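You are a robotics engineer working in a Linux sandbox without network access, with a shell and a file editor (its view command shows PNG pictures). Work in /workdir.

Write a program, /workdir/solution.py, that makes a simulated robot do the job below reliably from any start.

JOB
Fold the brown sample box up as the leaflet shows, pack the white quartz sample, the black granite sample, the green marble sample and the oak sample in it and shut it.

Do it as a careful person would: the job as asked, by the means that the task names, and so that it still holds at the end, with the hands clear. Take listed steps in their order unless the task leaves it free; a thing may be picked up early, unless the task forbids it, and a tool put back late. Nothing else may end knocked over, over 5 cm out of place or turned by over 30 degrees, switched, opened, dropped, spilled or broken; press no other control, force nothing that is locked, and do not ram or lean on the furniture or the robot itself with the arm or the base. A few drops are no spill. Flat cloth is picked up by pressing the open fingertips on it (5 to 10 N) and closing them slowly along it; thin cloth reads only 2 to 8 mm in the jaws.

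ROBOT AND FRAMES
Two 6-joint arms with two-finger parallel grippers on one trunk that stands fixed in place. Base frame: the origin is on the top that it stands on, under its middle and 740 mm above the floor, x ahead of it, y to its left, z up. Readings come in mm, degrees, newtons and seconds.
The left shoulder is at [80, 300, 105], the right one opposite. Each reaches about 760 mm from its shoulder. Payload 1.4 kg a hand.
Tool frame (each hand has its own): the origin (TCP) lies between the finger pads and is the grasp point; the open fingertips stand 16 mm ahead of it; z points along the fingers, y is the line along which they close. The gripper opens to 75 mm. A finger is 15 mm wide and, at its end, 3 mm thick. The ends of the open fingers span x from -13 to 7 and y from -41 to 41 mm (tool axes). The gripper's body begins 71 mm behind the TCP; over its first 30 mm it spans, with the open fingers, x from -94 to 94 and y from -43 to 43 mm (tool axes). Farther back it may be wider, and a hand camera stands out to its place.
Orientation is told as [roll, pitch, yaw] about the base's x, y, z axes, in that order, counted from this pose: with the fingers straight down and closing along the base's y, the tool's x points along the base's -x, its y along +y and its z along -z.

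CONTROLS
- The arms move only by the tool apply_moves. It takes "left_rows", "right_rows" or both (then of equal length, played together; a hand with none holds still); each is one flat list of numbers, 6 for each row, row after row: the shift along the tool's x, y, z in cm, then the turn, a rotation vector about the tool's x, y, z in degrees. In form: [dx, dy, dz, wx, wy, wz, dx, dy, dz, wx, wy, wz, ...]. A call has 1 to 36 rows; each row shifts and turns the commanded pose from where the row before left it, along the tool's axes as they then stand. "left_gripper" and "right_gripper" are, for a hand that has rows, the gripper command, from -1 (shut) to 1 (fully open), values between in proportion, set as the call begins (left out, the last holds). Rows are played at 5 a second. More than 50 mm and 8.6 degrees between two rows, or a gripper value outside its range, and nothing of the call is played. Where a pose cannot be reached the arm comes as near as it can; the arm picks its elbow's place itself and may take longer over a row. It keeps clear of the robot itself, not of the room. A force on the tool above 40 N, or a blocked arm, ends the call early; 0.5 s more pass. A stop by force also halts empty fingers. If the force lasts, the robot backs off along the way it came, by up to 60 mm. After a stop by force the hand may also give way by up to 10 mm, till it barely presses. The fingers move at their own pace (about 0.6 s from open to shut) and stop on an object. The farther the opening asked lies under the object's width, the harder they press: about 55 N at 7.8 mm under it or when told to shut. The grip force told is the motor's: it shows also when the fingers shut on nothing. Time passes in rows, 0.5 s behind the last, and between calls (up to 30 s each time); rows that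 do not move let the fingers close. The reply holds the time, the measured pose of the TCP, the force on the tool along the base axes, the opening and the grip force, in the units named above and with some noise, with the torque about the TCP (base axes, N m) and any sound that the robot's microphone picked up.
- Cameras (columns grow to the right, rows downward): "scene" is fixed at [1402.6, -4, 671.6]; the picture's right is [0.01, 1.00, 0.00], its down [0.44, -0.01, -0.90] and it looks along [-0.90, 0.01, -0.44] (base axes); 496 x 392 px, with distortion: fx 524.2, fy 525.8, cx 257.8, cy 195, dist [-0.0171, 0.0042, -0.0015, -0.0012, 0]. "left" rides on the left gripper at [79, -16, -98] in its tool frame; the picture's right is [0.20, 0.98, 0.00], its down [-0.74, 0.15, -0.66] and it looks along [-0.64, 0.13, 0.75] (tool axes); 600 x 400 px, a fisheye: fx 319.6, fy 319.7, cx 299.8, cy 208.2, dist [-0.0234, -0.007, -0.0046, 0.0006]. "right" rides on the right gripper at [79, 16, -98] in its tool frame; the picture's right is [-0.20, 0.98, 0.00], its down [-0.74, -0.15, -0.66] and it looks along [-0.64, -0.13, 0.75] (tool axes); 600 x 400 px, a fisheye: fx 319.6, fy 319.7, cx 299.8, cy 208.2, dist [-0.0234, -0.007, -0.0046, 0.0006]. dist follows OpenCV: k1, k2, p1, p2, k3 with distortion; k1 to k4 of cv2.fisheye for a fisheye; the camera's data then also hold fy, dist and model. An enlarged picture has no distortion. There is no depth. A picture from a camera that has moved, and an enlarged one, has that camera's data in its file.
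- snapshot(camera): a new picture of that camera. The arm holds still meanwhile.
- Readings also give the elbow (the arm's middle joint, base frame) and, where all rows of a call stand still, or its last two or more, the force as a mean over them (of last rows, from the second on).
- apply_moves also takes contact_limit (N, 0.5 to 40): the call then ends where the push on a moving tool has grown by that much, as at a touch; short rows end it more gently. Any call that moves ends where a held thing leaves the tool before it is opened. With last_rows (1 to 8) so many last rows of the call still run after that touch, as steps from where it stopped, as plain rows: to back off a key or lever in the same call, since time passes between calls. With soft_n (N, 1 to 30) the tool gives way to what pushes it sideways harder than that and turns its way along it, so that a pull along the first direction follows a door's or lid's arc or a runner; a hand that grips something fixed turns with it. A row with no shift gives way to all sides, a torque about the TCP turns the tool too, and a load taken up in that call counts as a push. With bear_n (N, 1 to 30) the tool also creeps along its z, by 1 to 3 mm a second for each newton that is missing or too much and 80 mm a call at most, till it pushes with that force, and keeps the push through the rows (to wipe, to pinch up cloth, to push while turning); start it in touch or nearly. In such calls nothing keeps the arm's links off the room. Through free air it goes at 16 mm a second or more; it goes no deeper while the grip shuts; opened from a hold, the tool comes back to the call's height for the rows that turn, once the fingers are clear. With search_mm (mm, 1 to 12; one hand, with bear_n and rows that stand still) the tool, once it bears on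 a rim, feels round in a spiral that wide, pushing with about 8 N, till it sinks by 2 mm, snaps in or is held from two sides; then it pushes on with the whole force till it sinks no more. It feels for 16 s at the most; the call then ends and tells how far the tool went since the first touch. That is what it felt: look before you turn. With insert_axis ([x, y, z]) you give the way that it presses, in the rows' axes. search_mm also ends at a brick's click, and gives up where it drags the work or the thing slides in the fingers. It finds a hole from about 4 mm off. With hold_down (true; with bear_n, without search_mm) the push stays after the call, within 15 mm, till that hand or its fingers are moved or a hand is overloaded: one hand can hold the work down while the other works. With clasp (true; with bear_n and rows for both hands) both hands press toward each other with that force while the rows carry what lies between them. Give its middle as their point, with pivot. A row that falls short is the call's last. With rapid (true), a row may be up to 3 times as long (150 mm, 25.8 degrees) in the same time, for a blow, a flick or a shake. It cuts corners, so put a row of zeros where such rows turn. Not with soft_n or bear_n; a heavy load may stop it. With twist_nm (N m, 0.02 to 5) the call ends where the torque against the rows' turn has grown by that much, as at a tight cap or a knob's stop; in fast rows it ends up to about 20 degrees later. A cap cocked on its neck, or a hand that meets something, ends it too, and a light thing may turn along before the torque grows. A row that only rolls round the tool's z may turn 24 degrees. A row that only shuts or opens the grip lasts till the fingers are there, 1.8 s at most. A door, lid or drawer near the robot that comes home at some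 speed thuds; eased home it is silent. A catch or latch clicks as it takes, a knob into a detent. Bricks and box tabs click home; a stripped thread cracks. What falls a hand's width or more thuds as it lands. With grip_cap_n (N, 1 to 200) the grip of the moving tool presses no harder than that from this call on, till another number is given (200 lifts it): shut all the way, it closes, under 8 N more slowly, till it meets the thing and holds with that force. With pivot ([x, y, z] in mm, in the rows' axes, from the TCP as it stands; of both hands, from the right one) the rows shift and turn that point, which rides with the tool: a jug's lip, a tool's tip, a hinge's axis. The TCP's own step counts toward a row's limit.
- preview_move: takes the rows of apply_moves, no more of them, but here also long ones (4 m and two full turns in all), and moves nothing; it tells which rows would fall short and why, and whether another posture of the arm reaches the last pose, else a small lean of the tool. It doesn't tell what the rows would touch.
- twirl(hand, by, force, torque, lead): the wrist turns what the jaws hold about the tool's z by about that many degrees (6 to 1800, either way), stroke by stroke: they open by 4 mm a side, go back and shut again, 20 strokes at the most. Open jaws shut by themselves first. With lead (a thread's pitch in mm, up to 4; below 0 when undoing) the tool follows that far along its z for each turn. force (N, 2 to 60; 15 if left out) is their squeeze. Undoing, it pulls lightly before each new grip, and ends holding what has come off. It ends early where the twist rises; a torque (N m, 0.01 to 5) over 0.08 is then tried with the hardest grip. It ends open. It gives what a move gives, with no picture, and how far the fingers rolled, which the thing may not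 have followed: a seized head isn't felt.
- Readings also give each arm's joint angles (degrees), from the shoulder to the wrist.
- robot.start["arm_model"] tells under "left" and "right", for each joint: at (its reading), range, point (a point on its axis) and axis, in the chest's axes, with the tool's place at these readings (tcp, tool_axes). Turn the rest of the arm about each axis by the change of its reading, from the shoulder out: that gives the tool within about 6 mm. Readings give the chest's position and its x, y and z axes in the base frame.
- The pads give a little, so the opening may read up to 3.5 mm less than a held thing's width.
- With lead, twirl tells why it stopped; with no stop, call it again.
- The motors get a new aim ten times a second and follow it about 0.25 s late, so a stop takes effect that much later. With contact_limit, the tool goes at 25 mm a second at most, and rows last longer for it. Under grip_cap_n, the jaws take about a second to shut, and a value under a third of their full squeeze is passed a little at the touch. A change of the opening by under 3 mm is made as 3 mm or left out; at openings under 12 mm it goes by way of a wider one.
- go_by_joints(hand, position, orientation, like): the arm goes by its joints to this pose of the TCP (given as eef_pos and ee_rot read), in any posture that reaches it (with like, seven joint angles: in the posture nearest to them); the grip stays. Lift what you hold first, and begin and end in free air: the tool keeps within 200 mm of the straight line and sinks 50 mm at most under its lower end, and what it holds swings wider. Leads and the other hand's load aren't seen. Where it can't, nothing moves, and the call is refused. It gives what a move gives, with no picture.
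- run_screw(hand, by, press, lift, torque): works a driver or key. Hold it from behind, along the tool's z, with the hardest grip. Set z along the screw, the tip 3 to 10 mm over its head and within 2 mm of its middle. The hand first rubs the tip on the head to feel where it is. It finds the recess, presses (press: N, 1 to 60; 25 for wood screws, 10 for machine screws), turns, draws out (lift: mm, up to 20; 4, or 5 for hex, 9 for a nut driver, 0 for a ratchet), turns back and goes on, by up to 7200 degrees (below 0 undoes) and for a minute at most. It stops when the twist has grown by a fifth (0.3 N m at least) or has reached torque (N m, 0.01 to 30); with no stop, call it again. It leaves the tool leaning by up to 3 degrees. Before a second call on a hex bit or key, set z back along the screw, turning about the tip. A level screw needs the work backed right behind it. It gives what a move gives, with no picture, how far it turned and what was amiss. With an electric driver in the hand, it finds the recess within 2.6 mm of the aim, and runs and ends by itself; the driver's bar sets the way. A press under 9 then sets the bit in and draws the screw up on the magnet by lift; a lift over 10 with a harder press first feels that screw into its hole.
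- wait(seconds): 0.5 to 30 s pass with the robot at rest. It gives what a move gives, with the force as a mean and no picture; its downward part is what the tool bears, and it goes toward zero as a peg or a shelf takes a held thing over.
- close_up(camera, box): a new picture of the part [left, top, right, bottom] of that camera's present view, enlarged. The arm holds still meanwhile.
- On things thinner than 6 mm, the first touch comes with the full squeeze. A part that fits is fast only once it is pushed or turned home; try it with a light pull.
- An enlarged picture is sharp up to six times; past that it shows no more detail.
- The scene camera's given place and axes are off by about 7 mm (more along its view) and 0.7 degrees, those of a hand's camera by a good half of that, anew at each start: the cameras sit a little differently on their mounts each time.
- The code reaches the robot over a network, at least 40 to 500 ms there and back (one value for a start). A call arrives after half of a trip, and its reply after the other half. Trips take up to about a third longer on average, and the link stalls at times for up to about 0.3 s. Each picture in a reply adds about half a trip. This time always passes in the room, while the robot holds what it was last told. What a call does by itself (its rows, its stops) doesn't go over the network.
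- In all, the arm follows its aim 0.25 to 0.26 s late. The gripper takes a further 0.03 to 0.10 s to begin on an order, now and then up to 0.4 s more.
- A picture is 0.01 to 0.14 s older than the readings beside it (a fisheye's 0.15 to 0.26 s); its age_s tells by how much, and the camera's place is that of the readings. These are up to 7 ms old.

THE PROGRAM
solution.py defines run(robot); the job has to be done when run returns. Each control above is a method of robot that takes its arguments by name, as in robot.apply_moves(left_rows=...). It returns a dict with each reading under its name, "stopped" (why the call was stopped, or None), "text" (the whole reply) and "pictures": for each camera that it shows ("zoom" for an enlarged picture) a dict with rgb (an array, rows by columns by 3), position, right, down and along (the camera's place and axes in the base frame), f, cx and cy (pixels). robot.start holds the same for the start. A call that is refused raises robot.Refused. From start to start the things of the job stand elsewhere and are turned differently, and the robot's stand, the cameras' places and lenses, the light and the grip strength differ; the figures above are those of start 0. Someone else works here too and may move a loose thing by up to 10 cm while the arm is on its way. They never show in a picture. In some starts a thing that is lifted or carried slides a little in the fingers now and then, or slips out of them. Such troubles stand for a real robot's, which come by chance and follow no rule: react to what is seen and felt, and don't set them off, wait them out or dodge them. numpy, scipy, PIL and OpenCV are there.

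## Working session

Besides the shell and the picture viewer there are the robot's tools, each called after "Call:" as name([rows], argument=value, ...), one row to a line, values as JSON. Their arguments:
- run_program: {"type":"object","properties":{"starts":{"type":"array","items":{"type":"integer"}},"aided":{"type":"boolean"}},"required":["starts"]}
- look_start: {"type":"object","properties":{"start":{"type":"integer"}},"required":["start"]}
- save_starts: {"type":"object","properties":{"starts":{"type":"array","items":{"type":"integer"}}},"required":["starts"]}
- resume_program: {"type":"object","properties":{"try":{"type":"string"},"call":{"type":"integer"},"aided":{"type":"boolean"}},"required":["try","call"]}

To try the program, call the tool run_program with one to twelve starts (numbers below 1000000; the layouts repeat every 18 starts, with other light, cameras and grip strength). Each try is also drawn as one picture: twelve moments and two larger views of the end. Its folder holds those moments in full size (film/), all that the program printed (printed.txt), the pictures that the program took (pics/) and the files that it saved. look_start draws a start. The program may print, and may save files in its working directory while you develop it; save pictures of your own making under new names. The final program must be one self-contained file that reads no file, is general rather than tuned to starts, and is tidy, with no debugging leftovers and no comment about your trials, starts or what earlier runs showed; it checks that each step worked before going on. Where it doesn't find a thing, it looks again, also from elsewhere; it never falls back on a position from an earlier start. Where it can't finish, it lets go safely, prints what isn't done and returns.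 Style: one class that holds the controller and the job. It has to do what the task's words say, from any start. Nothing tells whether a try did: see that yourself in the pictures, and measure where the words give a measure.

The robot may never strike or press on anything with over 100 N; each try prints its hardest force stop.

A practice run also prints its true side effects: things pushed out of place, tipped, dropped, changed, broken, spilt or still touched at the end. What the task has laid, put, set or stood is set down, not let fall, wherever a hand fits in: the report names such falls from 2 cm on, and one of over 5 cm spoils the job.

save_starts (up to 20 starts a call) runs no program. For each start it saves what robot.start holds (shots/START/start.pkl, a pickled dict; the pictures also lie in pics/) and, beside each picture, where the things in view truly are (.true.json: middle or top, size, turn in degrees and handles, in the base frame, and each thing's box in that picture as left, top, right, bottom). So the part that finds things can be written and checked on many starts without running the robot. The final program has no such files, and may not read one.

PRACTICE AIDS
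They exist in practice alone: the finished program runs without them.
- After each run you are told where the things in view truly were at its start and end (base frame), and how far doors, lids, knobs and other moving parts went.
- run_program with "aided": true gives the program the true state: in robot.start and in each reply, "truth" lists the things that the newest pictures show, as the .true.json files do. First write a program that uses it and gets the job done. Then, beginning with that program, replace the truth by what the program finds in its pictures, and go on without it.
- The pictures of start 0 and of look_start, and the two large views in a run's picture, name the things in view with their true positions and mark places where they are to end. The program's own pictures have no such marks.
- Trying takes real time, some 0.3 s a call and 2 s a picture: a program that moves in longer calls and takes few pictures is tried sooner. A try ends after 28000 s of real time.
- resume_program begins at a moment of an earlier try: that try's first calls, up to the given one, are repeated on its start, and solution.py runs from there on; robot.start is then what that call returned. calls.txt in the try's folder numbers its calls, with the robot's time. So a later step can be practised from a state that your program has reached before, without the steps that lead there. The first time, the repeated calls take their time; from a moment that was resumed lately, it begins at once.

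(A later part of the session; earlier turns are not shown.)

```bash
cd /workdir/dev; cat p3.py p4.py p5.py e20.py; cat mk.sh res.sh
```

```text
def front(d,h,g,F=13,w=40):
    d.boxframe(); o=d.W(0,-76.5,0); az=d.yaw-90; u=toward(az); head=d.heading(h,o,az+90)
    sg=np.sign(tool(head)[:,1]@u); e=np.zeros(3); L=47.5; r0=51.5
    def A(r,z,lean,fd=0,fz=0,k=1): return by_finger(o+e+u*r+z*UP,tool(head,lean,az),k*sg*w/2,fd*u+fz*UP)
    G=hold(d,g,(0,25),d.yaw+60,28,az+90); P=G.tip
    def pad(k=1): p,R=d.pose(h); b=p+R[:,1]*k*sg*d.op(h)/2-o; return b@u,b[2]
    def rep(t,k=1):
        d.rep(t,end=''); print(' pad %.1f %.1f op %.1f F'%(*pad(k),d.op(h)),d.felt(h)@d.B)
    ln=4.5
    d.swing(**{h:A(r0+L+7,70,ln),g:up(G,80)},grip={h:w,g:0})
    E=d.land(**{h:A(r0+L+7,0,ln),g:G}); e=E[h]*UP; P=P+E[g]
    H=lambda f=0,fz=15:Aim(P,G.axes,-fz*UP+u*f/2)
    d.move(**{g:[H(0,4),H()]})
    def arc(th,f,lean):
        c,s=cs(th); T=min(5.3,th/7.5)
        d.move(**{h:A(r0+(L-4)*c+1.5*s,(L-2)*s,lean,-f*c-T*s,-f*s+T*c),g:H(f*c+T*s)},mm=4); rep(f'th{th}')
    d.move(**{h:[A(r0+L+7,0,ln,0,-3),A(r0+L-2,0,ln,-7,-4)],g:[H(),H(5)]},newton=3); rep('edge')
    d.move(**{h:[A(r0+L-4,0,ln,-F,-6)],g:[H(F)]},newton=3); rep('load')
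    arc(20,F,ln-6); arc(45,F,ln-14)
    d.move(**{h:[A(r0+L-4,14,0,-2),A(r0+L+7,14,ln)],g:H()},mm=8); rep('let')
    d.move(**{h:A(r0+L+7,-3,10)},mm=6)
    d.move(**{h:[A(r0+L+7,0,10,0,-2),A(r0+L-2,0,10,-5,-2)],g:[H(),H(5)]},newton=3); rep('load')
    for th,f in ((15,5),(30,4),(50,2.5),(70,1.5),(100,0)):
        c,s=cs(th); T=2.2 if th<40 else 1.5
        d.move(**{h:A(94*c,min(94*s,80),10-th/10,-f*c-T*s,-f*s+T*c),g:H(f)},mm=8); rep(f'up{th}')
    d.move(**{h:[A(70,85,0)],g:H()},mm=15); rep('free'); d.zoom(o,130)
    d.move(**{h:[A(85,100,0)]})
    d.mark('frontup')
def roll(d,h,w=50):
    d.boxframe(); o=d.W(0,-76.5,0); az=d.yaw-90; u=toward(az); R=tool(d.heading(h,o,az+90)); sg=np.sign(R[:,1]@u); o=o+R[:,0]*12
    def A(r,z,w,fd=0,fz=0): return by_finger(o+u*r+z*UP,R,-sg*w/2,fd*u+fz*UP)
    def rep(t):
        p,Q=d.pose(h); b=p-Q[:,1]*sg*d.op(h)/2-o; d.rep(t,end=''); print(' in %.1f %.1f op %.1f F'%(b@u,b[2],d.op(h)),d.felt(h)@d.B)
    d.move(**{h:[A(-10,105,w),A(50,105,w),A(45,75,w)]},grip={h:w})
    for r,z,fd,fz in ((15,76,-1,0),(-5,74,-1,-1),(-20,64,-1,-2),(-30,52,-1,-4),(-31,42,0,-4)):
        d.move(**{h:A(r,z,w,fd,fz)},mm=6); rep('roll')
    d.zoom(o,100)
    d.move(**{h:A(-29,38,34,0,-4)},grip={h:34},mm=5); rep('back')
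    d.move(**{h:A(-29,25,34,0,-4)},mm=5); rep('down')
    d.move(**{h:A(-22,18,24,0,-2)},grip={h:24},mm=5); rep('down'); d.zoom(o,100)
    d.move(**{h:A(-9,16,10)},grip={h:9},mm=5,hold=2); rep('pinch')
    d.move(**{h:A(-6,16,5)},grip={h:4},mm=5,hold=2); rep('pinch')
    d.move(**{h:[A(-18,16,30),A(-18,90,30)]},grip={h:30},mm=8); rep('off'); d.zoom(o,100)
def roll2(d,h,w=46):
    d.boxframe(); o=d.W(0,-76.5,0); az=d.yaw-90; u=toward(az); R=tool(d.heading(h,o,az+90)); sg=np.sign(R[:,1]@u); o=o+R[:,0]*12
    def A(r,z,w,fd=0,fz=0): return by_finger(o+u*r+z*UP,R,-sg*w/2,fd*u+fz*UP)
    def rep(t):
        p,Q=d.pose(h); b=p-Q[:,1]*sg*d.op(h)/2-o; d.rep(t,end=''); print(' in %.1f %.1f op %.1f F'%(b@u,b[2],d.op(h)),d.felt(h)@d.B)
    d.move(**{h:[A(-10,105,w),A(50,105,w),A(45,78,w)]},grip={h:w})
    for r,z,fd,fz in ((12,78,-1,0),(-8,76,-1,-1),(-24,66,-1,-2),(-34,54,0,-4),(-37,44,1,-6),(-37,34,1,-7),(-37,24,1,-5)):
        d.move(**{h:A(r,z,w,fd,fz)},mm=6); rep('roll')
    d.move(**{h:A(-26,18,30,0,-2)},grip={h:30},mm=5); rep('down')
    d.move(**{h:A(-16,16,18,0,0)},grip={h:18},mm=5); rep('down'); d.mark('half')
    d.move(**{h:A(-29,4,32,0,-4)},grip={h:32},mm=5); rep('slide')
    d.move(**{h:A(-29,6,32,0,0)},mm=5); rep('slide')
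    for w in (24,18,13,9,4):
        d.move(**{h:A(2-max(w,9),6,max(w,9))},grip={h:w},mm=5,hold=2); rep('pinch'); print(d.r[h+'_finger_force'])
    d.zoom(o,100)
    d.move(**{h:[A(-14,10,24),A(-14,90,24)]},grip={h:24},mm=8); rep('off'); d.zoom(o,100)
def click(d,h,g):
    d.boxframe(); o=d.W(0,-76.5,0); az=d.yaw-90; u=toward(az); R=tool(d.heading(h,o,az+90)); sg=np.sign(R[:,1]@u); o=o+R[:,0]*12
    def A(r,z,w,fd=0,fz=0): return by_finger(o+u*r+z*UP,R,-sg*w/2,fd*u+fz*UP)
    def rep(t):
        p,Q=d.pose(h); b=p-Q[:,1]*sg*d.op(h)/2-o; d.rep(t,end=''); print(' in %.1f %.1f op %.1f F'%(b@u,b[2],d.op(h)),d.felt(h)@d.B,d.r[h+'_finger_force'])
    d.move(**{h:A(-29,4,32,0,-4)},grip={h:32},mm=5); rep('slide')
    d.move(**{h:A(-29,8,32,0,0)},mm=5); rep('slide')
    for w in (26,22,19,16,12):
        d.grip(h,w); rep('pinch'); 
    print(d.r['text'][:1500])
    d.move(**{h:A(-10,16,12)},mm=5); rep('up'); d.mark('snapped')
    d.grip(h,6); rep('grip')
    for f in (5,10,15,20,25):
        d.move(**{h:A(-8,14,9,0,-f)},mm=5); rep('push')
    d.move(**{h:A(-8,14,9)},mm=5); d.grip(h,16); rep('open'); d.grip(h,30); rep('open');
    d.move(**{h:[A(-18,14,30),A(-18,90,30)]},mm=8); rep('off'); d.zoom(o,100)
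def seat(d,h):
    d.boxframe(); P=d.W(0,-72,52); R=tool(d.heading(h,P,d.yaw+90))
    d.move(**{h:[Aim(P+35*UP,R)]},grip={h:0},hold=2); d.move(**{h:[Aim(P+8*UP,R)]}); d.rep('above',h)
    d.move(**{h:[Aim(P-5*UP,R)]},mm=5); d.rep('on',h)
    for f in (6,12,20):
        d.move(**{h:Aim(P-5*UP,R,-f*UP)}); d.rep('seat',h)
    d.move(**{h:[Aim(P,R),Aim(P+40*UP,R)]}); d.rep('off',h)
def carry(d,h,to,yaw,tilt=0,lift=2):
    d.boxframe(); b0,y0=d.b.copy(),d.yaw; P=d.W(0,-73,22); hd=d.heading(h,P,y0)
    def A(t,z):
        y=y0+t*(yaw-y0); return Aim(b0+t*(np.r_[to,0]-b0)+turn(UP,y)@[0,-73,22+z],tool(hd+y-y0,tilt,y))
    d.swing(**{h:A(0,60)},grip={h:36}); d.move(**{h:A(0,0)},mm=15); d.grip(h,3); d.rep('grip',h)
    d.move(**{h:[A(t,lift) for t in np.linspace(0,1,8)]},mm=12); d.rep('moved',h)
    d.move(**{h:A(1,0)}); d.grip(h,36); d.move(**{h:A(1,60)}); d.rep('left',h); d.boxframe()
def fold(d,h,g,xy,out,L,hxy,push,F=15,ln=4.5,w=40,T0=5.9,hlean=25,hturn=0,wait=0,flip=0):
    d.boxframe(); o=d.W(*xy,0); az=d.yaw+out; u=toward(az); head=d.heading(h,o,az+90)+flip
    sg=np.sign(tool(head)[:,1]@u); e=np.zeros(3)
    def A(r,z,lean,fd=0,fz=0): return by_finger(o+e+u*r+z*UP,tool(head,lean,az),sg*w/2,fd*u+fz*UP)
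    G=hold(d,g,hxy,az+180+hturn,hlean,az+90); P=G.tip
    def pad(): p,R=d.pose(h); b=p+R[:,1]*sg*d.op(h)/2-o; return b@u,b[2]
    def rep(t):
        d.rep(t,end=''); print(' pad %.1f %.1f op %.1f F'%(*pad(),d.op(h)),d.felt(h)@d.B)
    d.swing(**{h:A(L+7,70,ln),g:up(G,70)},grip={h:w,g:0})
    E=d.land(**{h:A(L+7,0,ln),g:G}); e=E[h]*UP; P=P+E[g]
    H=lambda f=0,fz=15:Aim(P,G.axes,-fz*UP+u*f/2)
    d.move(**{g:[H(0,4),H()]})
    def arc(th,f,lean):
        c,s=cs(th); T=min(T0,th/3.4)
        d.move(**{h:A((L-4)*c+1.5*s,min((L-2)*s,L-10),lean,-f*c-T*s,-f*s+T*c),g:H(f*c+T*s)},mm=4); rep(f'th{th}')
    d.move(**{h:[A(L+7,0,ln,0,-3),A(L-2,0,ln,-7,-4),A(L-4,0,ln,-F,-6)],g:[H(),H(5),H(F)]},newton=3); rep('load')
    arc(15,F,ln-5); arc(36,F,ln-11)
    d.move(**{h:[A(L-4,12,0,-3),A(L+7,12,ln)],g:H()},mm=8); rep('let')
    ln=10
    d.move(**{h:A(L+7,-3,ln)},mm=6)
    d.move(**{h:[A(L+7,0,ln,0,-2),A(L-2,0,ln,-6,-2),A(L-4,0,ln,-11,-2)],g:[H(),H(5),H(11)]},newton=3); rep('load')
    for th,f in ((25,11),(45,8),(60,5),(85,2)): arc(th,f,ln-th/8)
    d.move(**{h:[A(25,L-10,0),A(25,L+15,0)],g:H()},mm=15); rep('free'); w=0
    d.move(**{h:[A(L+3,L+15,0)]},grip={h:0},hold=2); d.move(**{h:[A(L+3,18,0)]})
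    for p in push: d.move(**{h:A(*p)},mm=8); rep('push')
    if wait: d.note(d.robot.wait(seconds=wait)); rep('held')
    d.move(**{h:[A(push[-1][0],25,0),A(0,50,0),A(30,90,0)],g:[H(),H(0,0),Aim(P+80*UP,G.axes)]},mm=15); rep('off')
OVER=[(5,27,0,-3,0),(-18,24,0,-3,-2),(-27,14,0,-1,-4),(-29,8,0,0,-4)]
def wallgrip(h,b,yaw,tip=0,tau=25,z=22,lift=0,X=15):
    k=1 if h=='left' else -1
    B=turn(UP,yaw); T=turn([1,0,0],-tip); hinge=np.array([0,76.5,0.])
    return Aim(np.r_[b[:2],lift]+B@(hinge+T@(np.array([X*k,-73,z])-hinge)),B@T@tool(90+90*k,tau,90-90*k))
def take(d,h,tau=25):
    d.boxframe(); a=wallgrip(h,d.b,d.yaw,tau=tau)
    d.swing(**{h:up(a,45)},grip={h:36}); d.move(**{h:a},mm=15); d.grip(h,0); d.rep('grip',h)
def slide(d,h,a,b,tau=25,n=6):
    a,b=np.array(a,float),np.array(b,float)
    d.move(**{h:[wallgrip(h,p[:2],p[2],p[3],tau,lift=p[4]) for p in np.linspace(a,b,n+1)[1:]]},mm=14,deg=5); d.rep('slide',h)
def leave(d,h):
    d.grip(h,36); d.move(**{h:up(d.aim[h],70)}); d.rep('left',h); d.boxframe()
def lidframe(d,beta,lam=0):
    c,s=cs(beta); o=d.W(0,76.5+48*c,1.5+48*s); c,s=cs(beta+lam); return o,d.B@[0,c,s],d.B@[0,-s,c]
def wingpose(d,sx,beta,lam,th,e=22,Yg=228,tau=0,back=0,pre=0):
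    o,S,N=lidframe(d,beta,lam); X=d.B[:,0]*sx; w=X*cs(th)[0]+N*cs(th)[1]
    p=o+S*(Yg-124.5+back)+X*71.8+w*e; w=X*cs(th+pre)[0]+N*cs(th+pre)[1]
    z=-(S*cs(tau)[0]+w*cs(tau)[1]); x=-(w*cs(tau)[0]-S*cs(tau)[1])
    return Aim(p,np.stack([x,np.cross(z,x),z],1))
def wing(d,h,sx,eps=55,end=155,wait=6):
    d.boxframe(); be,la=d.things['back wall']['now'],d.things['lid']['now']
    P=lambda *a,**k:wingpose(d,sx,*a,**k)
    d.swing(**{h:up(P(be,la,0,e=28,back=70),30)},grip={h:40}); d.move(**{h:[P(be,la,0,e=28,back=70),P(be,la,0,e=26)]},mm=15); d.rep('at',h)
    d.grip(h,0); d.rep('grip',h)
    d.move(**{h:P(eps-la,la,0,e=26)},mm=10); d.rep('raised',h)
    for a,b in ((0,40),(40,90),(90,130),(130,end)):
        d.move(**{h:[P(eps-la,la,t,e=26) for t in np.linspace(a,b,5)[1:]]}); d.rep('roll',h)
    d.note(d.robot.wait(seconds=wait)); d.rep('held',h); d.zoom(d.W(0,150,100),170)
    d.move(**{h:[P(eps-la,la,t,e=26) for t in np.linspace(end,92,5)[1:]]}); d.grip(h,24); d.rep('open',h)
    d.move(**{h:[P(eps-la,la,92,e=26,back=80)]}); d.rep('off',h)
def run(robot):
    d=X(robot); d.hide=('LFE','RFE','IW','WT','LS','RS')
    d.park('right'); take(d,'left',35); p=[*d.b[:2],d.yaw,0,0]
    q=[345,-70,102,0,0]; slide(d,'left',p,q,35); d.move(left=d.aim['left']._replace(push=-6*UP))
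    for sx in (-1,1): ear(d,'right',sx,1,shut=13,th0=45)
    d.park('right'); d.mark('ears')
    for t in (20,40,60,75,40,0):
        p,q=q,[345,-70,102,t,-2*(t>0)]; slide(d,'left',p,q,35,3)
    p,q=q,[335,-60,128,0,0]; slide(d,'left',p,q,35); d.mark('raised'); d.zoom(d.W(0,100,50),220)
    wing(d,'right',-1); wing(d,'right',1); d.mark('wings'); d.zoom(d.W(0,100,50),220)
#!/bin/bash
cd /workdir/dev; cat "$@" > ../solution.py; python3 -m py_compile ../solution.py
#!/bin/bash
# res.sh RUN CALL files... : build with the saved state
cd /workdir/dev; run=$(ls -d ../runs/$1* | tail -1); n=$2; shift; shift
cat "$@" > ../solution.py; echo "STATE='$(cat $run/state_$n.txt)'" >> ../solution.py; python3 -m py_compile ../solution.py; basename $run
```

View /workdir/start0/pics/000_scene.png

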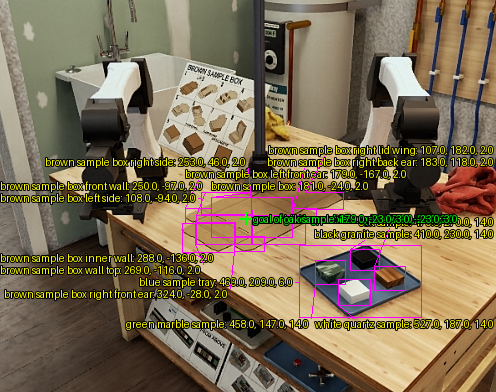

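```bash
cd /workdir/dev; cat t_col0.py; cat vis.py; cat cal.py; cat util.py; cat mock.py; cat e21.py | head -50; ls ../pics | head -80
```

```text
exec(open('arm.py').read())
import re,collections
from scipy.optimize import least_squares
D=pickle.load(open('probe.pkl','rb')); S=[]; cnt=collections.Counter()
def frames(h,p,R):
    q=inverse(h,p,R); P,A,tip,R=chain(h,q); side=A[1]; x0=-A[4]; k=SHOULDER_Y[h]/300
    up=(P[2]-P[1])/264; f=(P[3]-P[2])/np.linalg.norm(P[3]-P[2]); l=(P[4]-P[3])/74
    F=lambda o,x,y,z:np.c_[x,y,z,o]
    return np.array([F(P[0],np.cross(side,UP),side,UP),F(P[1],np.cross(side,up),side,up),F(P[2],np.cross(side,f),side,f),F(P[4],x0,side,l),F(tip,R[:,0],R[:,1],R[:,2]),F(tip,R[:,0],-k*R[:,1],R[:,2])])
st=pickle.load(open('../shots/6/start.pkl','rb'))
def rd(h):
    R=Rotation.from_euler('xyz',st[h+'_ee_rot'],degrees=True).as_matrix()@DOWN; return np.array(st[h+'_eef_pos'])+R@TIP,R
home={h:rd(h) for h in HANDS}; other={'left':'right','right':'left'}
E=[(h,v,home[other[h]],[t for t in txt if t.startswith(h)],75) for kind,path,txt in D for h,v in path.items()]+[(*e,0) for e in pickle.load(open('probe2.pkl','rb'))]
for h,v,stat,txt,op in E:
    m=re.findall(r'\(row (\d+): (.*?); short by ([\d.]+) mm',' '.join(txt))
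    if m:
        k,why,by=min((int(a),b,float(c)) for a,b,c in m); cnt[why[-12:],k>2]+=1
        if k<=2 or k>len(v) or 'meet' not in why: continue
        S.append((op,why,1,{h:(v[k-1][0]+(v[k-2][0]-v[k-1][0])*by/np.linalg.norm(v[k-2][0]-v[k-1][0]),v[k-1][1]),other[h]:stat}))
    elif 'short' not in ' '.join(txt): cnt['ok']+=1; S.append((op,'',0,{h:v[-1],other[h]:stat}))
print(cnt)
FR={h:np.array([frames(h,*s[3][h]) for s in S]) for h in HANDS}; hit=np.array([s[2] for s in S],bool); OP=np.array([s[0] for s in S])/2
for h in HANDS:
    F=FR[h]; ex=[F[:,4].copy() for _ in (1,-1)]
    for e,k in zip(ex,(1,-1)): e[:,:,3]+=k*OP[:,None]*e[:,:,1]
    FR[h]=np.concatenate([F,np.stack(ex,1)],1)
# frame, a(3), b(3), r
names='base upper elbow fore j4 j5 body bar1 bar2 cam f1 f2 f3 f4'.split()
C=np.array([[0,0,0,-90,0,0,20,50],[1,0,0,0,0,0,264,36],[2,0,-25,0,0,25,0,40],[2,-55,0,25,0,0,252,32],[3,0,-15,-74,0,15,-74,38],[3,-65,0,0,15,0,0,36],[4,-41,0,-180,-41,0,-110,34],
 [4,-120,25,-102,35,25,-102,22],[4,-120,-25,-102,35,-25,-102,22],[5,30,8,-110,82,16,-116,18],[6,0,2,-3,0,10,-75,10],[7,0,-2,-3,0,-10,-75,10],[6,0,2,-3,-85,10,-75,10],[7,0,-2,-3,-85,-10,-75,10]],float)
POLE=np.array([[0,0,0,0,0,800,25],[0,0,0,0,0,50,48.]])
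def seg(a0,a1,b0,b1):
    u,v,w=a1-a0,b1-b0,a0-b0; dot=lambda x,y:(x*y).sum(-1)
    a,b,c,d,e=dot(u,u),dot(u,v),dot(v,v),dot(u,w),dot(v,w)
    s=np.clip((b*e-c*d)/(a*c-b*b+1e-6),0,1); t=np.clip((b*s+e)/c,0,1); s=np.clip((b*t-d)/a,0,1)
    return np.linalg.norm(w+s[...,None]*u-t[...,None]*v,axis=-1)
def gaps(C,POLE,detail=False):
    fi=C[:,0].astype(int); r=C[:,7]
    E={h:[np.einsum('nkij,kj->nki',FR[h][:,fi],np.c_[C[:,a:a+3],np.ones(len(C))]) for a in (1,4)] for h in HANDS}
    L,R=E['left'],E['right']; out=[]; lab=[]
    g=seg(L[0][:,:,None],L[1][:,:,None],R[0][:,None],R[1][:,None])-r[:,None]-r; out.append(g.reshape(len(g),-1)); lab+=[a+'-'+b for a in names for b in names]
    for h in HANDS:
        A=E[h]; g=seg(A[0][:,:,None],A[1][:,:,None],POLE[:,:3],POLE[:,3:6])-r[:,None]-POLE[:,6]; out.append(g.reshape(len(g),-1)); lab+=[a+'-pole%d'%b for a in names for b in range(len(POLE))]
        g=seg(A[0][:,5:,None],A[1][:,5:,None],A[0][:,None,:2],A[1][:,None,:2])-r[5:,None]-r[:2]; out.append(g.reshape(len(g),-1)); lab+=[a+'-own'+b for a in names[5:] for b in names[:2]]
    g=np.concatenate(out,1)
    return (g.min(1),np.array(lab)[g.argmin(1)]) if detail else g.min(1)
from scipy.optimize import least_squares
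from scipy import ndimage as ni
def project(cam,P):
    d=np.asarray(P,float)-np.asarray(cam['position'])
    x=d@np.asarray(cam['right']); y=d@np.asarray(cam['down']); z=d@np.asarray(cam['along'])
    f=cam['f']; fy=cam.get('fy',f); m=cam.get('model')
    if m=='fisheye':
        r=np.hypot(x,y)+1e-9; t=np.arctan2(r,z); k=cam['dist']; t2=t*t
        td=t*(1+t2*(k[0]+t2*(k[1]+t2*(k[2]+t2*k[3])))); a=x/r*td; b=y/r*td; bad=t>1.1
    else:
        zz=np.maximum(z,1e-3); a=x/zz; b=y/zz; bad=(z<=1)|(a*a+b*b>2)
        if m=='radial':
            k=cam['dist']; r2=a*a+b*b; s=1+r2*(k[0]+r2*(k[1]+r2*k[4]))
            a,b=a*s+2*k[2]*a*b+k[3]*(r2+2*a*a), b*s+k[2]*(r2+2*b*b)+2*k[3]*a*b
    return np.stack([np.where(bad,-1e4,cam['cx']+f*a),np.where(bad,-1e4,cam['cy']+fy*b)],-1)
def moved(cam,x,piv):
    c=dict(cam); R=Ro.from_rotvec(np.radians(x[3:6])).as_matrix()
    c['position']=piv+R@(cam['position']-piv)+x[:3]
    for k in('right','down','along'): c[k]=R@cam[k]
    return c
HALF_OUT=[[(0,-175.5),(23,-175.5)],[(26,-178.7),(58,-178.7)],[(61,-175.5),(71.7,-175.5),(71.7,-133)],[(79,-131.7),(111,-131.7),(122.3,-113),(122.3,-75)],[(124.3,-72),(124.3,72)],[(122.5,75),(122.5,110),(113,129.3),(80,129.3)],
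 [(84,134),(101,152),(111,176),(111,245),(72,259)],[(66,269),(55,307),(0,307)]]
HALF_CREASE=[[(76.5,-70),(76.5,70)],[(0,76.5),(72,76.5)],[(80,73.2),(120,73.2)],[(80,-73.2),(120,-73.2)],[(0,124.5),(68,124.5)],[(71.8,137),(71.8,255)],[(0,267.7),(64,267.7)],[(0,-76.5),(22,-76.5)],
 [(77.3,78),(77.3,122)],[(77.1,-78),(77.1,-122)],[(26,-69.3),(58,-69.3)],[(0,-124.5),(72,-124.5)],[(0,-131.2),(72,-131.2)]]
def flat_points(step=9):
    P=[];T=[];K=[];I=[];n=0
    for kind,ls in ((0,HALF_OUT),(1,HALF_CREASE)):
        for l in ls:
            for a,c in zip(l,l[1:]):
                a=np.array(a,float);c=np.array(c,float);L=np.linalg.norm(c-a);m=max(1,round(L/step))
                for sx in (1,-1):
                    for t in (np.arange(m)+.5)/m:
                        P.append([*((a+(c-a)*t)*[sx,1]),3]); T.append([*((c-a)/L*[sx,1]),0]); K.append(kind); I.append(n)
                n+=1
    return np.array(P),np.array(T),np.array(K),np.array(I)
def responses(cam):
    """oriented edge and dark-line strength, 12 directions"""
    rgb=cam['rgb'].astype(np.float32); lg=np.log(rgb+12)
    ch=np.stack([lg.mean(-1),2.5*(lg[...,0]-lg[...,2])/2,4*(lg[...,1]-(lg[...,0]*.7+lg[...,2]*.3))],-1).astype(np.float32)
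    E=[];Rg=[]
    y,x=np.mgrid[-9:10,-9:10]
    for a in np.arange(12)*np.pi/12:
        n=x*np.cos(a)+y*np.sin(a); t=-x*np.sin(a)+y*np.cos(a)
        k1=n*np.exp(-n*n/2/1.1**2-t*t/2/3.5**2); k1/=abs(k1).sum()/2
        g=np.exp(-n*n/2/1.8**2-t*t/2/3.5**2); k2=(n*n/1.8**2-1)*g; k2-=g*k2.sum()/g.sum(); k2/=abs(k2).sum()/2
        E.append(np.linalg.norm(cv2.filter2D(ch,-1,k1.astype(np.float32)),axis=-1)); Rg.append(cv2.filter2D(ch[...,0],-1,k2.astype(np.float32)))
    v=rgb.max(-1); dark=(v<0.42*np.percentile(v,75)).astype(np.uint8)
    dark=cv2.dilate(cv2.morphologyEx(dark,cv2.MORPH_OPEN,np.ones((8,8))),np.ones((13,13)))
    return np.array([E,np.maximum(Rg,0)]),dark
def fit_pose(cam,P,T,K,piv,sig=(6,3),coarse=True,resp=None):
    F,dark=resp or responses(cam); H,Wd=dark.shape
    S=F/(F+np.array([.09,.035],np.float32)[:,None,None,None]); S=S*S
    def look(x):
        c=moved(cam,x,piv); uv=project(c,P); t=project(c,P+T)-uv; n=np.stack([-t[:,1],t[:,0]],1); n/=np.linalg.norm(n,axis=1)[:,None]+1e-9
        return uv,n,np.round(np.arctan2(n[:,1],n[:,0])/np.pi*12).astype(int)%12
    def inside(uv): return (uv[...,0]>3)&(uv[...,0]<Wd-4)&(uv[...,1]>3)&(uv[...,1]<H-4)
    def idx(uv): return np.round(uv[...,1]).astype(int).clip(0,H-1),np.round(uv[...,0]).astype(int).clip(0,Wd-1)
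    sg=np.repeat(sig,3).astype(float)
    def refine(x,ranges):
        for rng in ranges:
            uv,n,o=look(x); s=np.arange(-rng,rng+.1,.5); q=uv[:,None]+n[:,None]*s[None,:,None]
            v,u=idx(q); ok=inside(q).all(1)&(dark[idx(uv)]==0)
            r=ni.map_coordinates(S.reshape(24,H,Wd),[np.broadcast_to((K*12+o)[:,None],v.shape),q[...,1],q[...,0]],order=1)*(1-dark[v,u])
            k=(r*np.exp(-.5*(s/rng/1.2)**2)).argmax(1); w=r[np.arange(len(k)),k]*ok*(k>0)*(k<len(s)-1); tgt=uv+n*s[k][:,None]
            m=w>.06
            if m.sum()<6: return x,0,0,np.zeros((6,6))
            Pm,tm,nm,wm=P[m],tgt[m],n[m],np.sqrt(w[m])
            for it in range(4):
                e=lambda x:((project(moved(cam,x,piv),Pm)-tm)*nm).sum(1).clip(-50,50)
                e0=e(x); J=np.stack([(e(x+.01*d)-e0)/.01 for d in np.eye(6)],1)
                ww=wm**2/(1+(e0/max(1,rng/4))**2)**1.5
                x=x-np.linalg.solve((J.T*ww)@J+np.diag(1/sg**2),(J.T*ww)@e0+x/sg**2)
        good=(w[m]*np.exp(-.5*(e(x)/1.0)**2)).sum()
        return x,good-.5*((x/sg)**2).sum(),good/max(1,ok.sum()),(J.T*ww)@J
    starts=[np.zeros(6)]
    if coarse:
        rs=np.random.RandomState(0); X=rs.randn(6000,6)*sg*1.1
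        uv,n,o=look(np.zeros(6)); ok=inside(uv); J=np.stack([(look(d*.1)[0]-uv)/.1 for d in np.eye(6)],-1)[ok]
        Sb=np.array([[cv2.GaussianBlur(cv2.dilate(a,np.ones((5,5))),(0,0),2) for a in b] for b in S]); Sb=(Sb-Sb.mean(1,keepdims=True)*.7)*(1-dark)
        q=uv[ok]+np.einsum('pij,nj->npi',J,X); v,u=idx(q); sc=(Sb[K[ok],o[ok],v,u]*inside(q)).sum(1)
        starts+=list(X[np.argsort(-sc)[:8]])
    out=max((refine(x,(10,6,4)) for x in starts),key=lambda r:r[1])
    return refine(out[0],(4,3,3))
def overlay(cam,P,K=None,sc=1):
    im=cv2.resize(cam['rgb'],None,fx=sc,fy=sc,interpolation=cv2.INTER_CUBIC)
    for i,(u,v) in enumerate(project(cam,P)):
        if u>0: cv2.circle(im,(int(((u+.5)*sc-.5)*8),int(((v+.5)*sc-.5)*8)),8,(0,0,255) if K is None or K[i]==0 else (255,0,0),-1,shift=3)
    return im
def warp(cam,P,img=None):
    uv=project(cam,P).astype(np.float32)
    return cv2.remap(cam['rgb'] if img is None else img,uv[...,0],uv[...,1],cv2.INTER_LINEAR)
def mount_shift(cam,p,R,opening):
    """shift (tool axes) of the camera's place that puts the fingertips where the picture shows them"""
    tips=[];seen=[]
    for sy in (-1,1):
        y0=sy*(opening/2+1.5); zs=np.arange(-20,42,.25); ys=np.arange(-18,18,.25)+y0
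        Z,Y=np.meshgrid(zs,ys,indexing='ij'); Q=np.stack([0*Y+7,Y,Z],-1)@R.T+p
        g=cv2.GaussianBlur(warp(cam,Q).astype(np.float32).mean(-1),(0,0),1)
        lo,hi=np.percentile(g[:20],8),np.median(g[-40:])
        if hi<1.7*lo: return None
        n,lab=cv2.connectedComponents((g<(lo+hi)/2).astype(np.uint8)); m=lab==np.bincount(lab[:5][lab[:5]>0]).argmax()
        top=np.nonzero(m.sum(1)>=6)[0].max()
        if top>len(zs)-8 or m[top-12].sum()>40: return None
        tips.append(np.array([7,y0,16.5])@R.T+p); seen.append(project(cam,np.array([7,ys[m[top-5]].mean(),zs[top]])@R.T+p))
    res=lambda s:np.r_[(project(dict(cam,position=cam['position']+R@s),np.array(tips))-seen).ravel()/.6,s/3]
    return least_squares(res,np.zeros(3)).x
class Cal(Dev):
    """commands and poses in the true frame"""
    def __init__(s,robot):
        s.x=np.zeros(15); s.C=np.diag(np.r_[[1.5,1,1,1.5,2,2.5]*2,1,1,.5]**2); s.mount={h:None for h in SY}
        s.robot=robot; s.r=robot.start; s.things={}; s.note(robot.start); s.raw={h:s.read(h) for h in SY}; s.calls=0
    def off(s,h): return s.x[:6] if h=='left' else s.x[6:12]
    def read(s,h): return Dev.pose(s,h)
    def true(s,h,p,R,off=None): return fk(h,ik(h,p,R)+(s.off(h) if off is None else off))
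    def toraw(s,h,p,R):
        q=ik(h,p,R)
        if q is None: raise RuntimeError(f'unreachable {h} {p}')
        return fk(h,q-s.off(h))
    def pose(s,h): return s.true(h,*s.read(h))
    @property
    def cmd(s): return {h:s.true(h,*s.raw[h]) for h in SY}
    def sync(s):
        for h in SY:
            p,R=s.read(h); s.note(s.robot.go_by_joints(hand=h,position=[float(v) for v in p+[0,0,10]],orientation=[float(v) for v in to_rpy(R)])); s.raw[h]=(p+[0,0,10],R)
    def move(s,left=None,right=None,mm=30,deg=7,grip=None,hold=0,**kw):
        ways={h:[s.toraw(h,*x) for x in s.steps(h,w if isinstance(w,list) else [w],mm,deg)] for h,w in (('left',left),('right',right)) if w is not None}
        n=max(len(w) for w in ways.values())+hold
        for h,w in ways.items():
            w+=[w[-1]]*(n-len(w)); m=min(margin(h,*x) for x in w)
            if m<0: print('UNREACHABLE',h,m,[ik(h,*x) for x in w if margin(h,*x)<0][:1])
        for a in range(0,n,36):
            args={}
            for h,w in ways.items():
                p,R=s.raw[h]; rows=[]
                for q,Q in w[a:a+36]:
                    rows+=list(R.T@(q-p)/10)+list(rotvec(R.T@Q)); p,R=q,Q
                args[h+'_rows']=[round(float(v),4) for v in rows]; s.raw[h]=(p,R)
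                if grip and h in grip: args[h+'_gripper']=float(grip[h]/37.5-1)
            r=s.note(s.robot.apply_moves(**args,**kw))
            if 'short' in r['text']: print([l for l in r['text'].split('\n') if 'short' in l])
            if r['stopped']:
                for h in ways: s.raw[h]=s.read(h)
                break
        return r
    def jmove(s,h,p,R,**kw):
        a,b=ik(h,*s.cmd[h]),ik(h,p,R); n=int(max(abs(b-a))/4)+1; p0=s.cmd[h][0]
        return s.move(**{h:[(p0+(p-p0)*k/n,fk(h,a+(b-a)*k/n)[1]) for k in range(1,n+1)]},**kw)
    def boxframe(s):
        b=s.things['box']; s.x[12:]=[*b['centre'][:2],b['yaw']]
    @property
    def yaw(s): return s.x[14]
    @property
    def B(s): return rot('z',s.x[14])
    @property
    def b(s): return np.r_[s.x[12:14],0]
    def camera(s,h,pic,x=None):
        p,R=s.read(h); pt,Rt=s.true(h,p,R); D=Rt@R.T; m=s.mount[h] if s.mount[h] is not None else np.zeros(3)
        return dict(pic,position=pt+D@(pic['position']-p)+Rt@m,**{k:D@pic[k] for k in ('right','down','along')})
    def calibrate(s,h,poses):
        shots=[]
        for p,R in poses:
            s.jmove(h,p,R,hold=1); r=s.snap(h); shots.append((r['pictures'][h],s.r))
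        pic=dict(shots[-1][0],rgb=np.max([a['rgb'] for a,b in shots],0))
        s.mount[h]=mount_shift(pic,*s.read(h),s.r[h+'_opening']); print('mount',s.mount[h])
        for k,(pic,r) in enumerate(shots):
            s.r=r; s.see(h,wide=k==0,pic=pic)
    def see(s,h,keep=None,wide=False,pic=None):
        pic=pic or s.snap(h)['pictures'][h]
        P,T,K,I=flat_points()
        if keep is not None: m=keep(P); P,T,K=P[m],T[m],K[m]
        cam=s.camera(h,pic); p,R=s.pose(h); q=ik(h,*s.read(h))
        x,sc,fr,H=fit_pose(cam,P@s.B.T+s.b,T@s.B.T,K,p,sig=(7,3) if wide else (4,1.5))
        def pred(y):
            pp,RR=fk(h,q+(y[:6] if h=='left' else y[6:12])); Z=s.B@rot('z',y[14]).T
            return np.r_[Z@(pp-np.r_[y[12:14],0])+s.b-p,rotvec(Z@RR@R.T)]
        J=np.stack([pred(s.x+.01*e)/.01 for e in np.eye(15)],1)
        N=np.linalg.inv(H/4+np.eye(6)*1e-4)+np.diag([.7,.7,.7,.3,.3,.3])**2
        G=s.C@J.T@np.linalg.inv(J@s.C@J.T+N); s.x=s.x+G@x; s.C=s.C-G@J@s.C
        print('see',h,x,round(sc),round(fr,2),'off',s.off(h),'box',s.x[12:])
    def loc(s,h,off=TIP,tag=''):
        p,R=s.pose(h); c,C=s.cmd[h]
        print(tag,h[0],'t',s.r['time_s'],'tip',(p+R@off-s.b)@s.B,'cmd',(c+C@off-s.b)@s.B,'drot',rotvec(R@C.T)@s.B,'F',np.array(s.r[h+'_wrist_force'])@s.B,'op',s.r[h+'_opening'])
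    def angles(s,tag=''): print('   ',tag,{k:round(v['now']) for k,v in s.things.items() if 'now' in v and abs(v['now'])>0.5},'box',s.things['box']['centre'],s.things['box']['yaw'],s.things['box']['tilt'])
import numpy as np, cv2, json, pickle
def project(cam,P):
    P=np.asarray(P,float); d=P-np.asarray(cam['position'])
    x=d@np.asarray(cam['right']); y=d@np.asarray(cam['down']); z=d@np.asarray(cam['along'])
    f=cam['f']; fy=cam.get('fy',f); m=cam.get('model')
    if m=='fisheye':
        r=np.hypot(x,y)+1e-9; t=np.arctan2(r,z); k=cam['dist']; t2=t*t
        td=t*(1+t2*(k[0]+t2*(k[1]+t2*(k[2]+t2*k[3])))); a=x/r*td; b=y/r*td
        bad=t>1.25
    else:
        zz=np.maximum(z,1e-3); a=x/zz; b=y/zz; bad=(z<=1)|(a*a+b*b>2)
        if m=='radial':
            k=cam['dist']; r2=a*a+b*b; s=1+r2*(k[0]+r2*(k[1]+r2*k[4]))
            a,b=a*s+2*k[2]*a*b+k[3]*(r2+2*a*a), b*s+k[2]*(r2+2*b*b)+2*k[3]*a*b
    u=np.where(bad,-1e4,cam['cx']+f*a); v=np.where(bad,-1e4,cam['cy']+fy*b)
    return np.stack([u,v],-1)
def warp(cam,P):
    uv=project(cam,P).astype(np.float32)
    return cv2.remap(cam['rgb'],uv[...,0],uv[...,1],cv2.INTER_CUBIC)
def start(i): return pickle.load(open(f'/workdir/shots/{i}/start.pkl','rb'))
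def truth(i):
    th={}
    for c in ['scene','left','right']:
        for t in json.load(open(f'/workdir/shots/{i}/pics/000_{c}.true.json'))['things']: th[t['name']]=t
    return th
def loadpic(path):
    from PIL import Image
    c=json.load(open(path[:-4]+'.json')); c['rgb']=np.array(Image.open(path).convert('RGB')); return c
# dry run of solution.py on a perfect robot (no physics): catches crashes and limits
import sys,pickle,json,copy,numpy as np,os,io,contextlib
from scipy.spatial.transform import Rotation as Ro
D=np.diag([-1.,1,-1])
class M:
    class Refused(Exception): pass
    def __init__(s,n,box):
        s.start=pickle.load(open(f'/workdir/shots/{n}/start.pkl','rb')); s.r={k:v for k,v in s.start.items() if k!='pictures'}
        s.r['truth']=[{'name':'brown sample box','centre':[box[0],box[1],2],'yaw':box[2],'tilt':0},{'name':'back wall','now':40},{'name':'lid','now':5},{'name':'lid flap','now':0}]; s.start['truth']=s.r['truth']; s.r['text']=''; s.r['stopped']=None
    def out(s): return copy.deepcopy(s.r)
    def go_by_joints(s,hand,position,orientation): s.r[hand+'_eef_pos']=position; s.r[hand+'_ee_rot']=orientation; return s.out()
    def apply_moves(s,**k):
        for h in('left','right'):
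            if h+'_gripper' in k: s.r[h+'_opening']=(k[h+'_gripper']+1)*37.5; assert h+'_rows' in k
            if h+'_rows' in k:
                p=np.array(s.r[h+'_eef_pos'],float); R=Ro.from_euler('xyz',s.r[h+'_ee_rot'],degrees=True).as_matrix()@D
                for w in np.reshape(k[h+'_rows'],(-1,6)): p=p+R@w[:3]*10; R=R@Ro.from_rotvec(np.radians(w[3:])).as_matrix()
                s.r[h+'_eef_pos']=list(p); s.r[h+'_ee_rot']=list(Ro.from_matrix(R@D).as_euler('xyz',degrees=True))
        return s.out()
    def close_up(s,**k): return s.out()
    snapshot=wait=close_up
os.makedirs('/tmp/mock',exist_ok=True); os.chdir('/tmp/mock')
g={}; exec(compile(open('/workdir/solution.py').read(),'solution.py','exec'),g)
m=M(int(sys.argv[1]),[float(v) for v in sys.argv[2:5]])
if g.get('STATE'):
    st=pickle.loads(bytes.fromhex(g['STATE'])); b=st['things']['box']; m.r['truth'][0].update(centre=b['centre'],yaw=b['yaw'])
    for h,(p,R) in st['sent'].items(): m.go_by_joints(h,list(p-R@g['TIP']),list(Ro.from_matrix(R@D).as_euler('xyz',degrees=True)))
    m.start=m.out()
f=io.StringIO()
try:
    with contextlib.redirect_stdout(f): g['run'](m)
finally:
    L=f.getvalue().split('\n'); last=''; n=0
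    for l in L:
        if l.startswith('LIMIT'):
            if last is not None: print('after',last[:12],l)
            last=None
        elif not l.startswith('  '): last=l
    print('mock end:',L[-2][:60] if len(L)>1 else '')
def run(robot):
    d=Arm(robot); rng=np.random.default_rng(2); out=[]
    def rnd(h,p,m=45):
        for _ in range(200):
            R=tool(rng.uniform(-180,180),rng.uniform(0,m),rng.uniform(-180,180))
            if spare(inverse(h,p,R))>8: return R
    def rows(poses):
        o=[]
        for (p0,R0),(p1,R1) in zip(poses,poses[1:]): o+=list(R0.T@(p1-R1@TIP-p0+R0@TIP)/10)+list(turn_of(R0.T@R1))
        return [float(v) for v in o]
    for i in range(20):
        g=HANDS[i%2]; h=HANDS[1-i%2]; k=SHOULDER_Y[h]/300
        while True:
            c=np.array([rng.uniform(230,380),rng.uniform(-70,70),110]); R=rnd(g,c,35)
            if R is not None: break
        d.swing(**{h:Aim(np.array([330,330*k,130.]),tool(0))},grip={h:0}); d.swing(**{g:Aim(c,R)},grip={g:0},hold=2)
        st=d.read(g); m=0
        while m<30:
            u=toward(k*90+rng.uniform(-70,70)); z=rng.uniform(-40,60)*UP; side=np.cross(UP,u)*rng.uniform(-40,40)
            P=[c+u*t+z+side for t in np.linspace(290,0,35)]; R=rnd(h,P[18])
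            if R is None: continue
            ok=[spare(inverse(h,p,R))>2 for p in P]; n=ok.index(False) if False in ok else 35
            if n<22: continue
            path=[(p,R) for p in P[:n]]
            r=robot.preview_move(**{h+'_rows':rows([d.sent[h]]+path)}); m+=1
            out.append((h,path,st,[l for l in r['text'].split('\n') if 'row' in l]))
    pickle.dump(out,open('probe2.pkl','wb'))
all0.png
all1.png
blank.png
leaf.png
mosaic_raw.png
tmp.png
tmp2.png
```

View /workdir/pics/leaf.png

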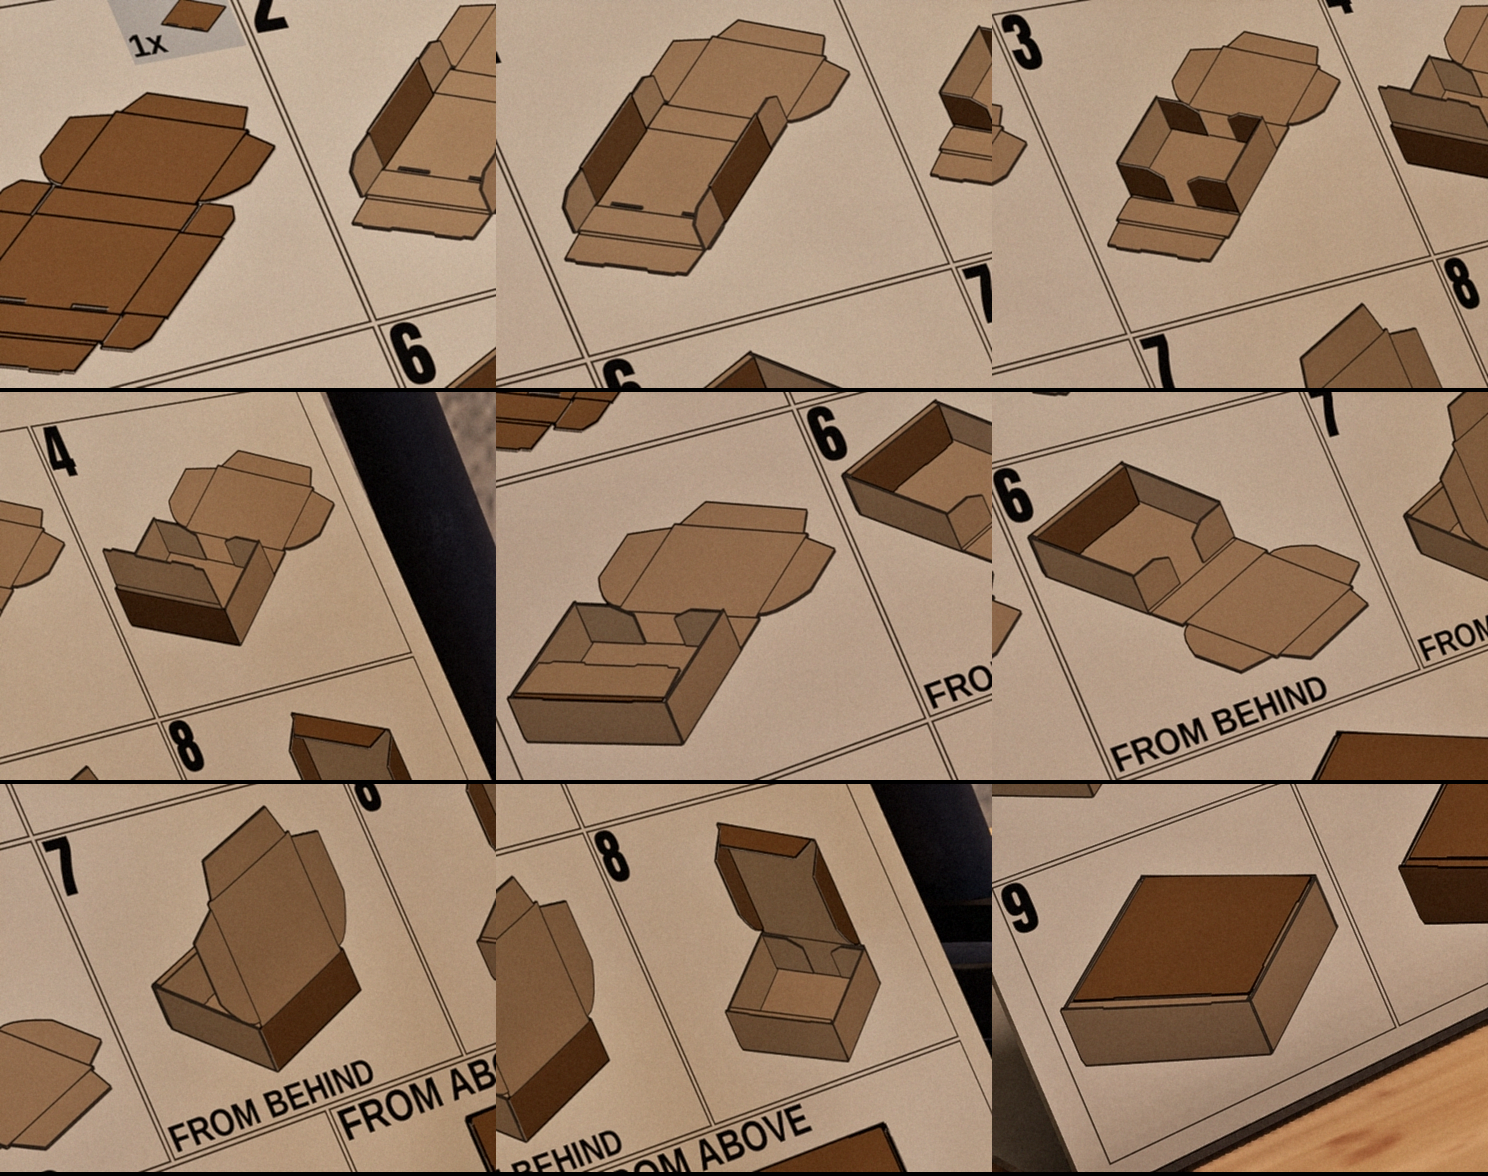

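```bash
cd /workdir; ls runs | tail -12; ls runs/039_start6 runs/039_start6/pics runs/039_start6/film; cat runs/044_start6/printed.txt | tail -30; cat dev/sheet.py
```

```text
033_start6
034_start6
035_start6
036_start6
037_start6
038_start6
039_start6
040_start6
041_start6
042_start6
043_start6
044_start6
runs/039_start6:
calls.txt
film
film.png
pics
printed.txt
solution.py
state_173.txt
state_196.txt
state_218.txt

runs/039_start6/film:
00_247s.png
01_261s.png
02_261s.png
03_276s.png
04_291s.png
05_308s.png
06_308s.png
07_324s.png
08_342s.png
09_360s.png
10_360s.png
11_378s.png

runs/039_start6/pics:
199_zoom.json
199_zoom.png
218_zoom.json
218_zoom.png
266_zoom.json
266_zoom.png
import sys,glob
from PIL import Image,ImageDraw
run=sorted(glob.glob('/workdir/runs/'+sys.argv[1]+'*'))[-1]
pat=sys.argv[2] if len(sys.argv)>2 else ''
fs=[f for f in sorted(glob.glob(run+'/pics/*.png')) if '000_' not in f and any(p in f.split('/')[-1] for p in pat.split(','))]
sl=sys.argv[3] if len(sys.argv)>3 else ':'
fs=eval('fs['+sl+']')
cols=int(sys.argv[4]) if len(sys.argv)>4 else 3
w=1500//cols; h=int(w*0.72)
W=Image.new('RGB',(w*cols,h*((len(fs)+cols-1)//cols)))
for k,f in enumerate(fs):
    i=Image.open(f).convert('RGB'); s=min(w/i.width,h/i.height); i=i.resize((int(i.width*s),int(i.height*s)),Image.LANCZOS)
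    ImageDraw.Draw(i).text((3,3),f.split('/')[-1][:-4],fill=(255,255,0)); W.paste(i,(w*(k%cols),h*(k//cols)))
W.save('/workdir/pics/tmp.png'); print(len(fs))
```

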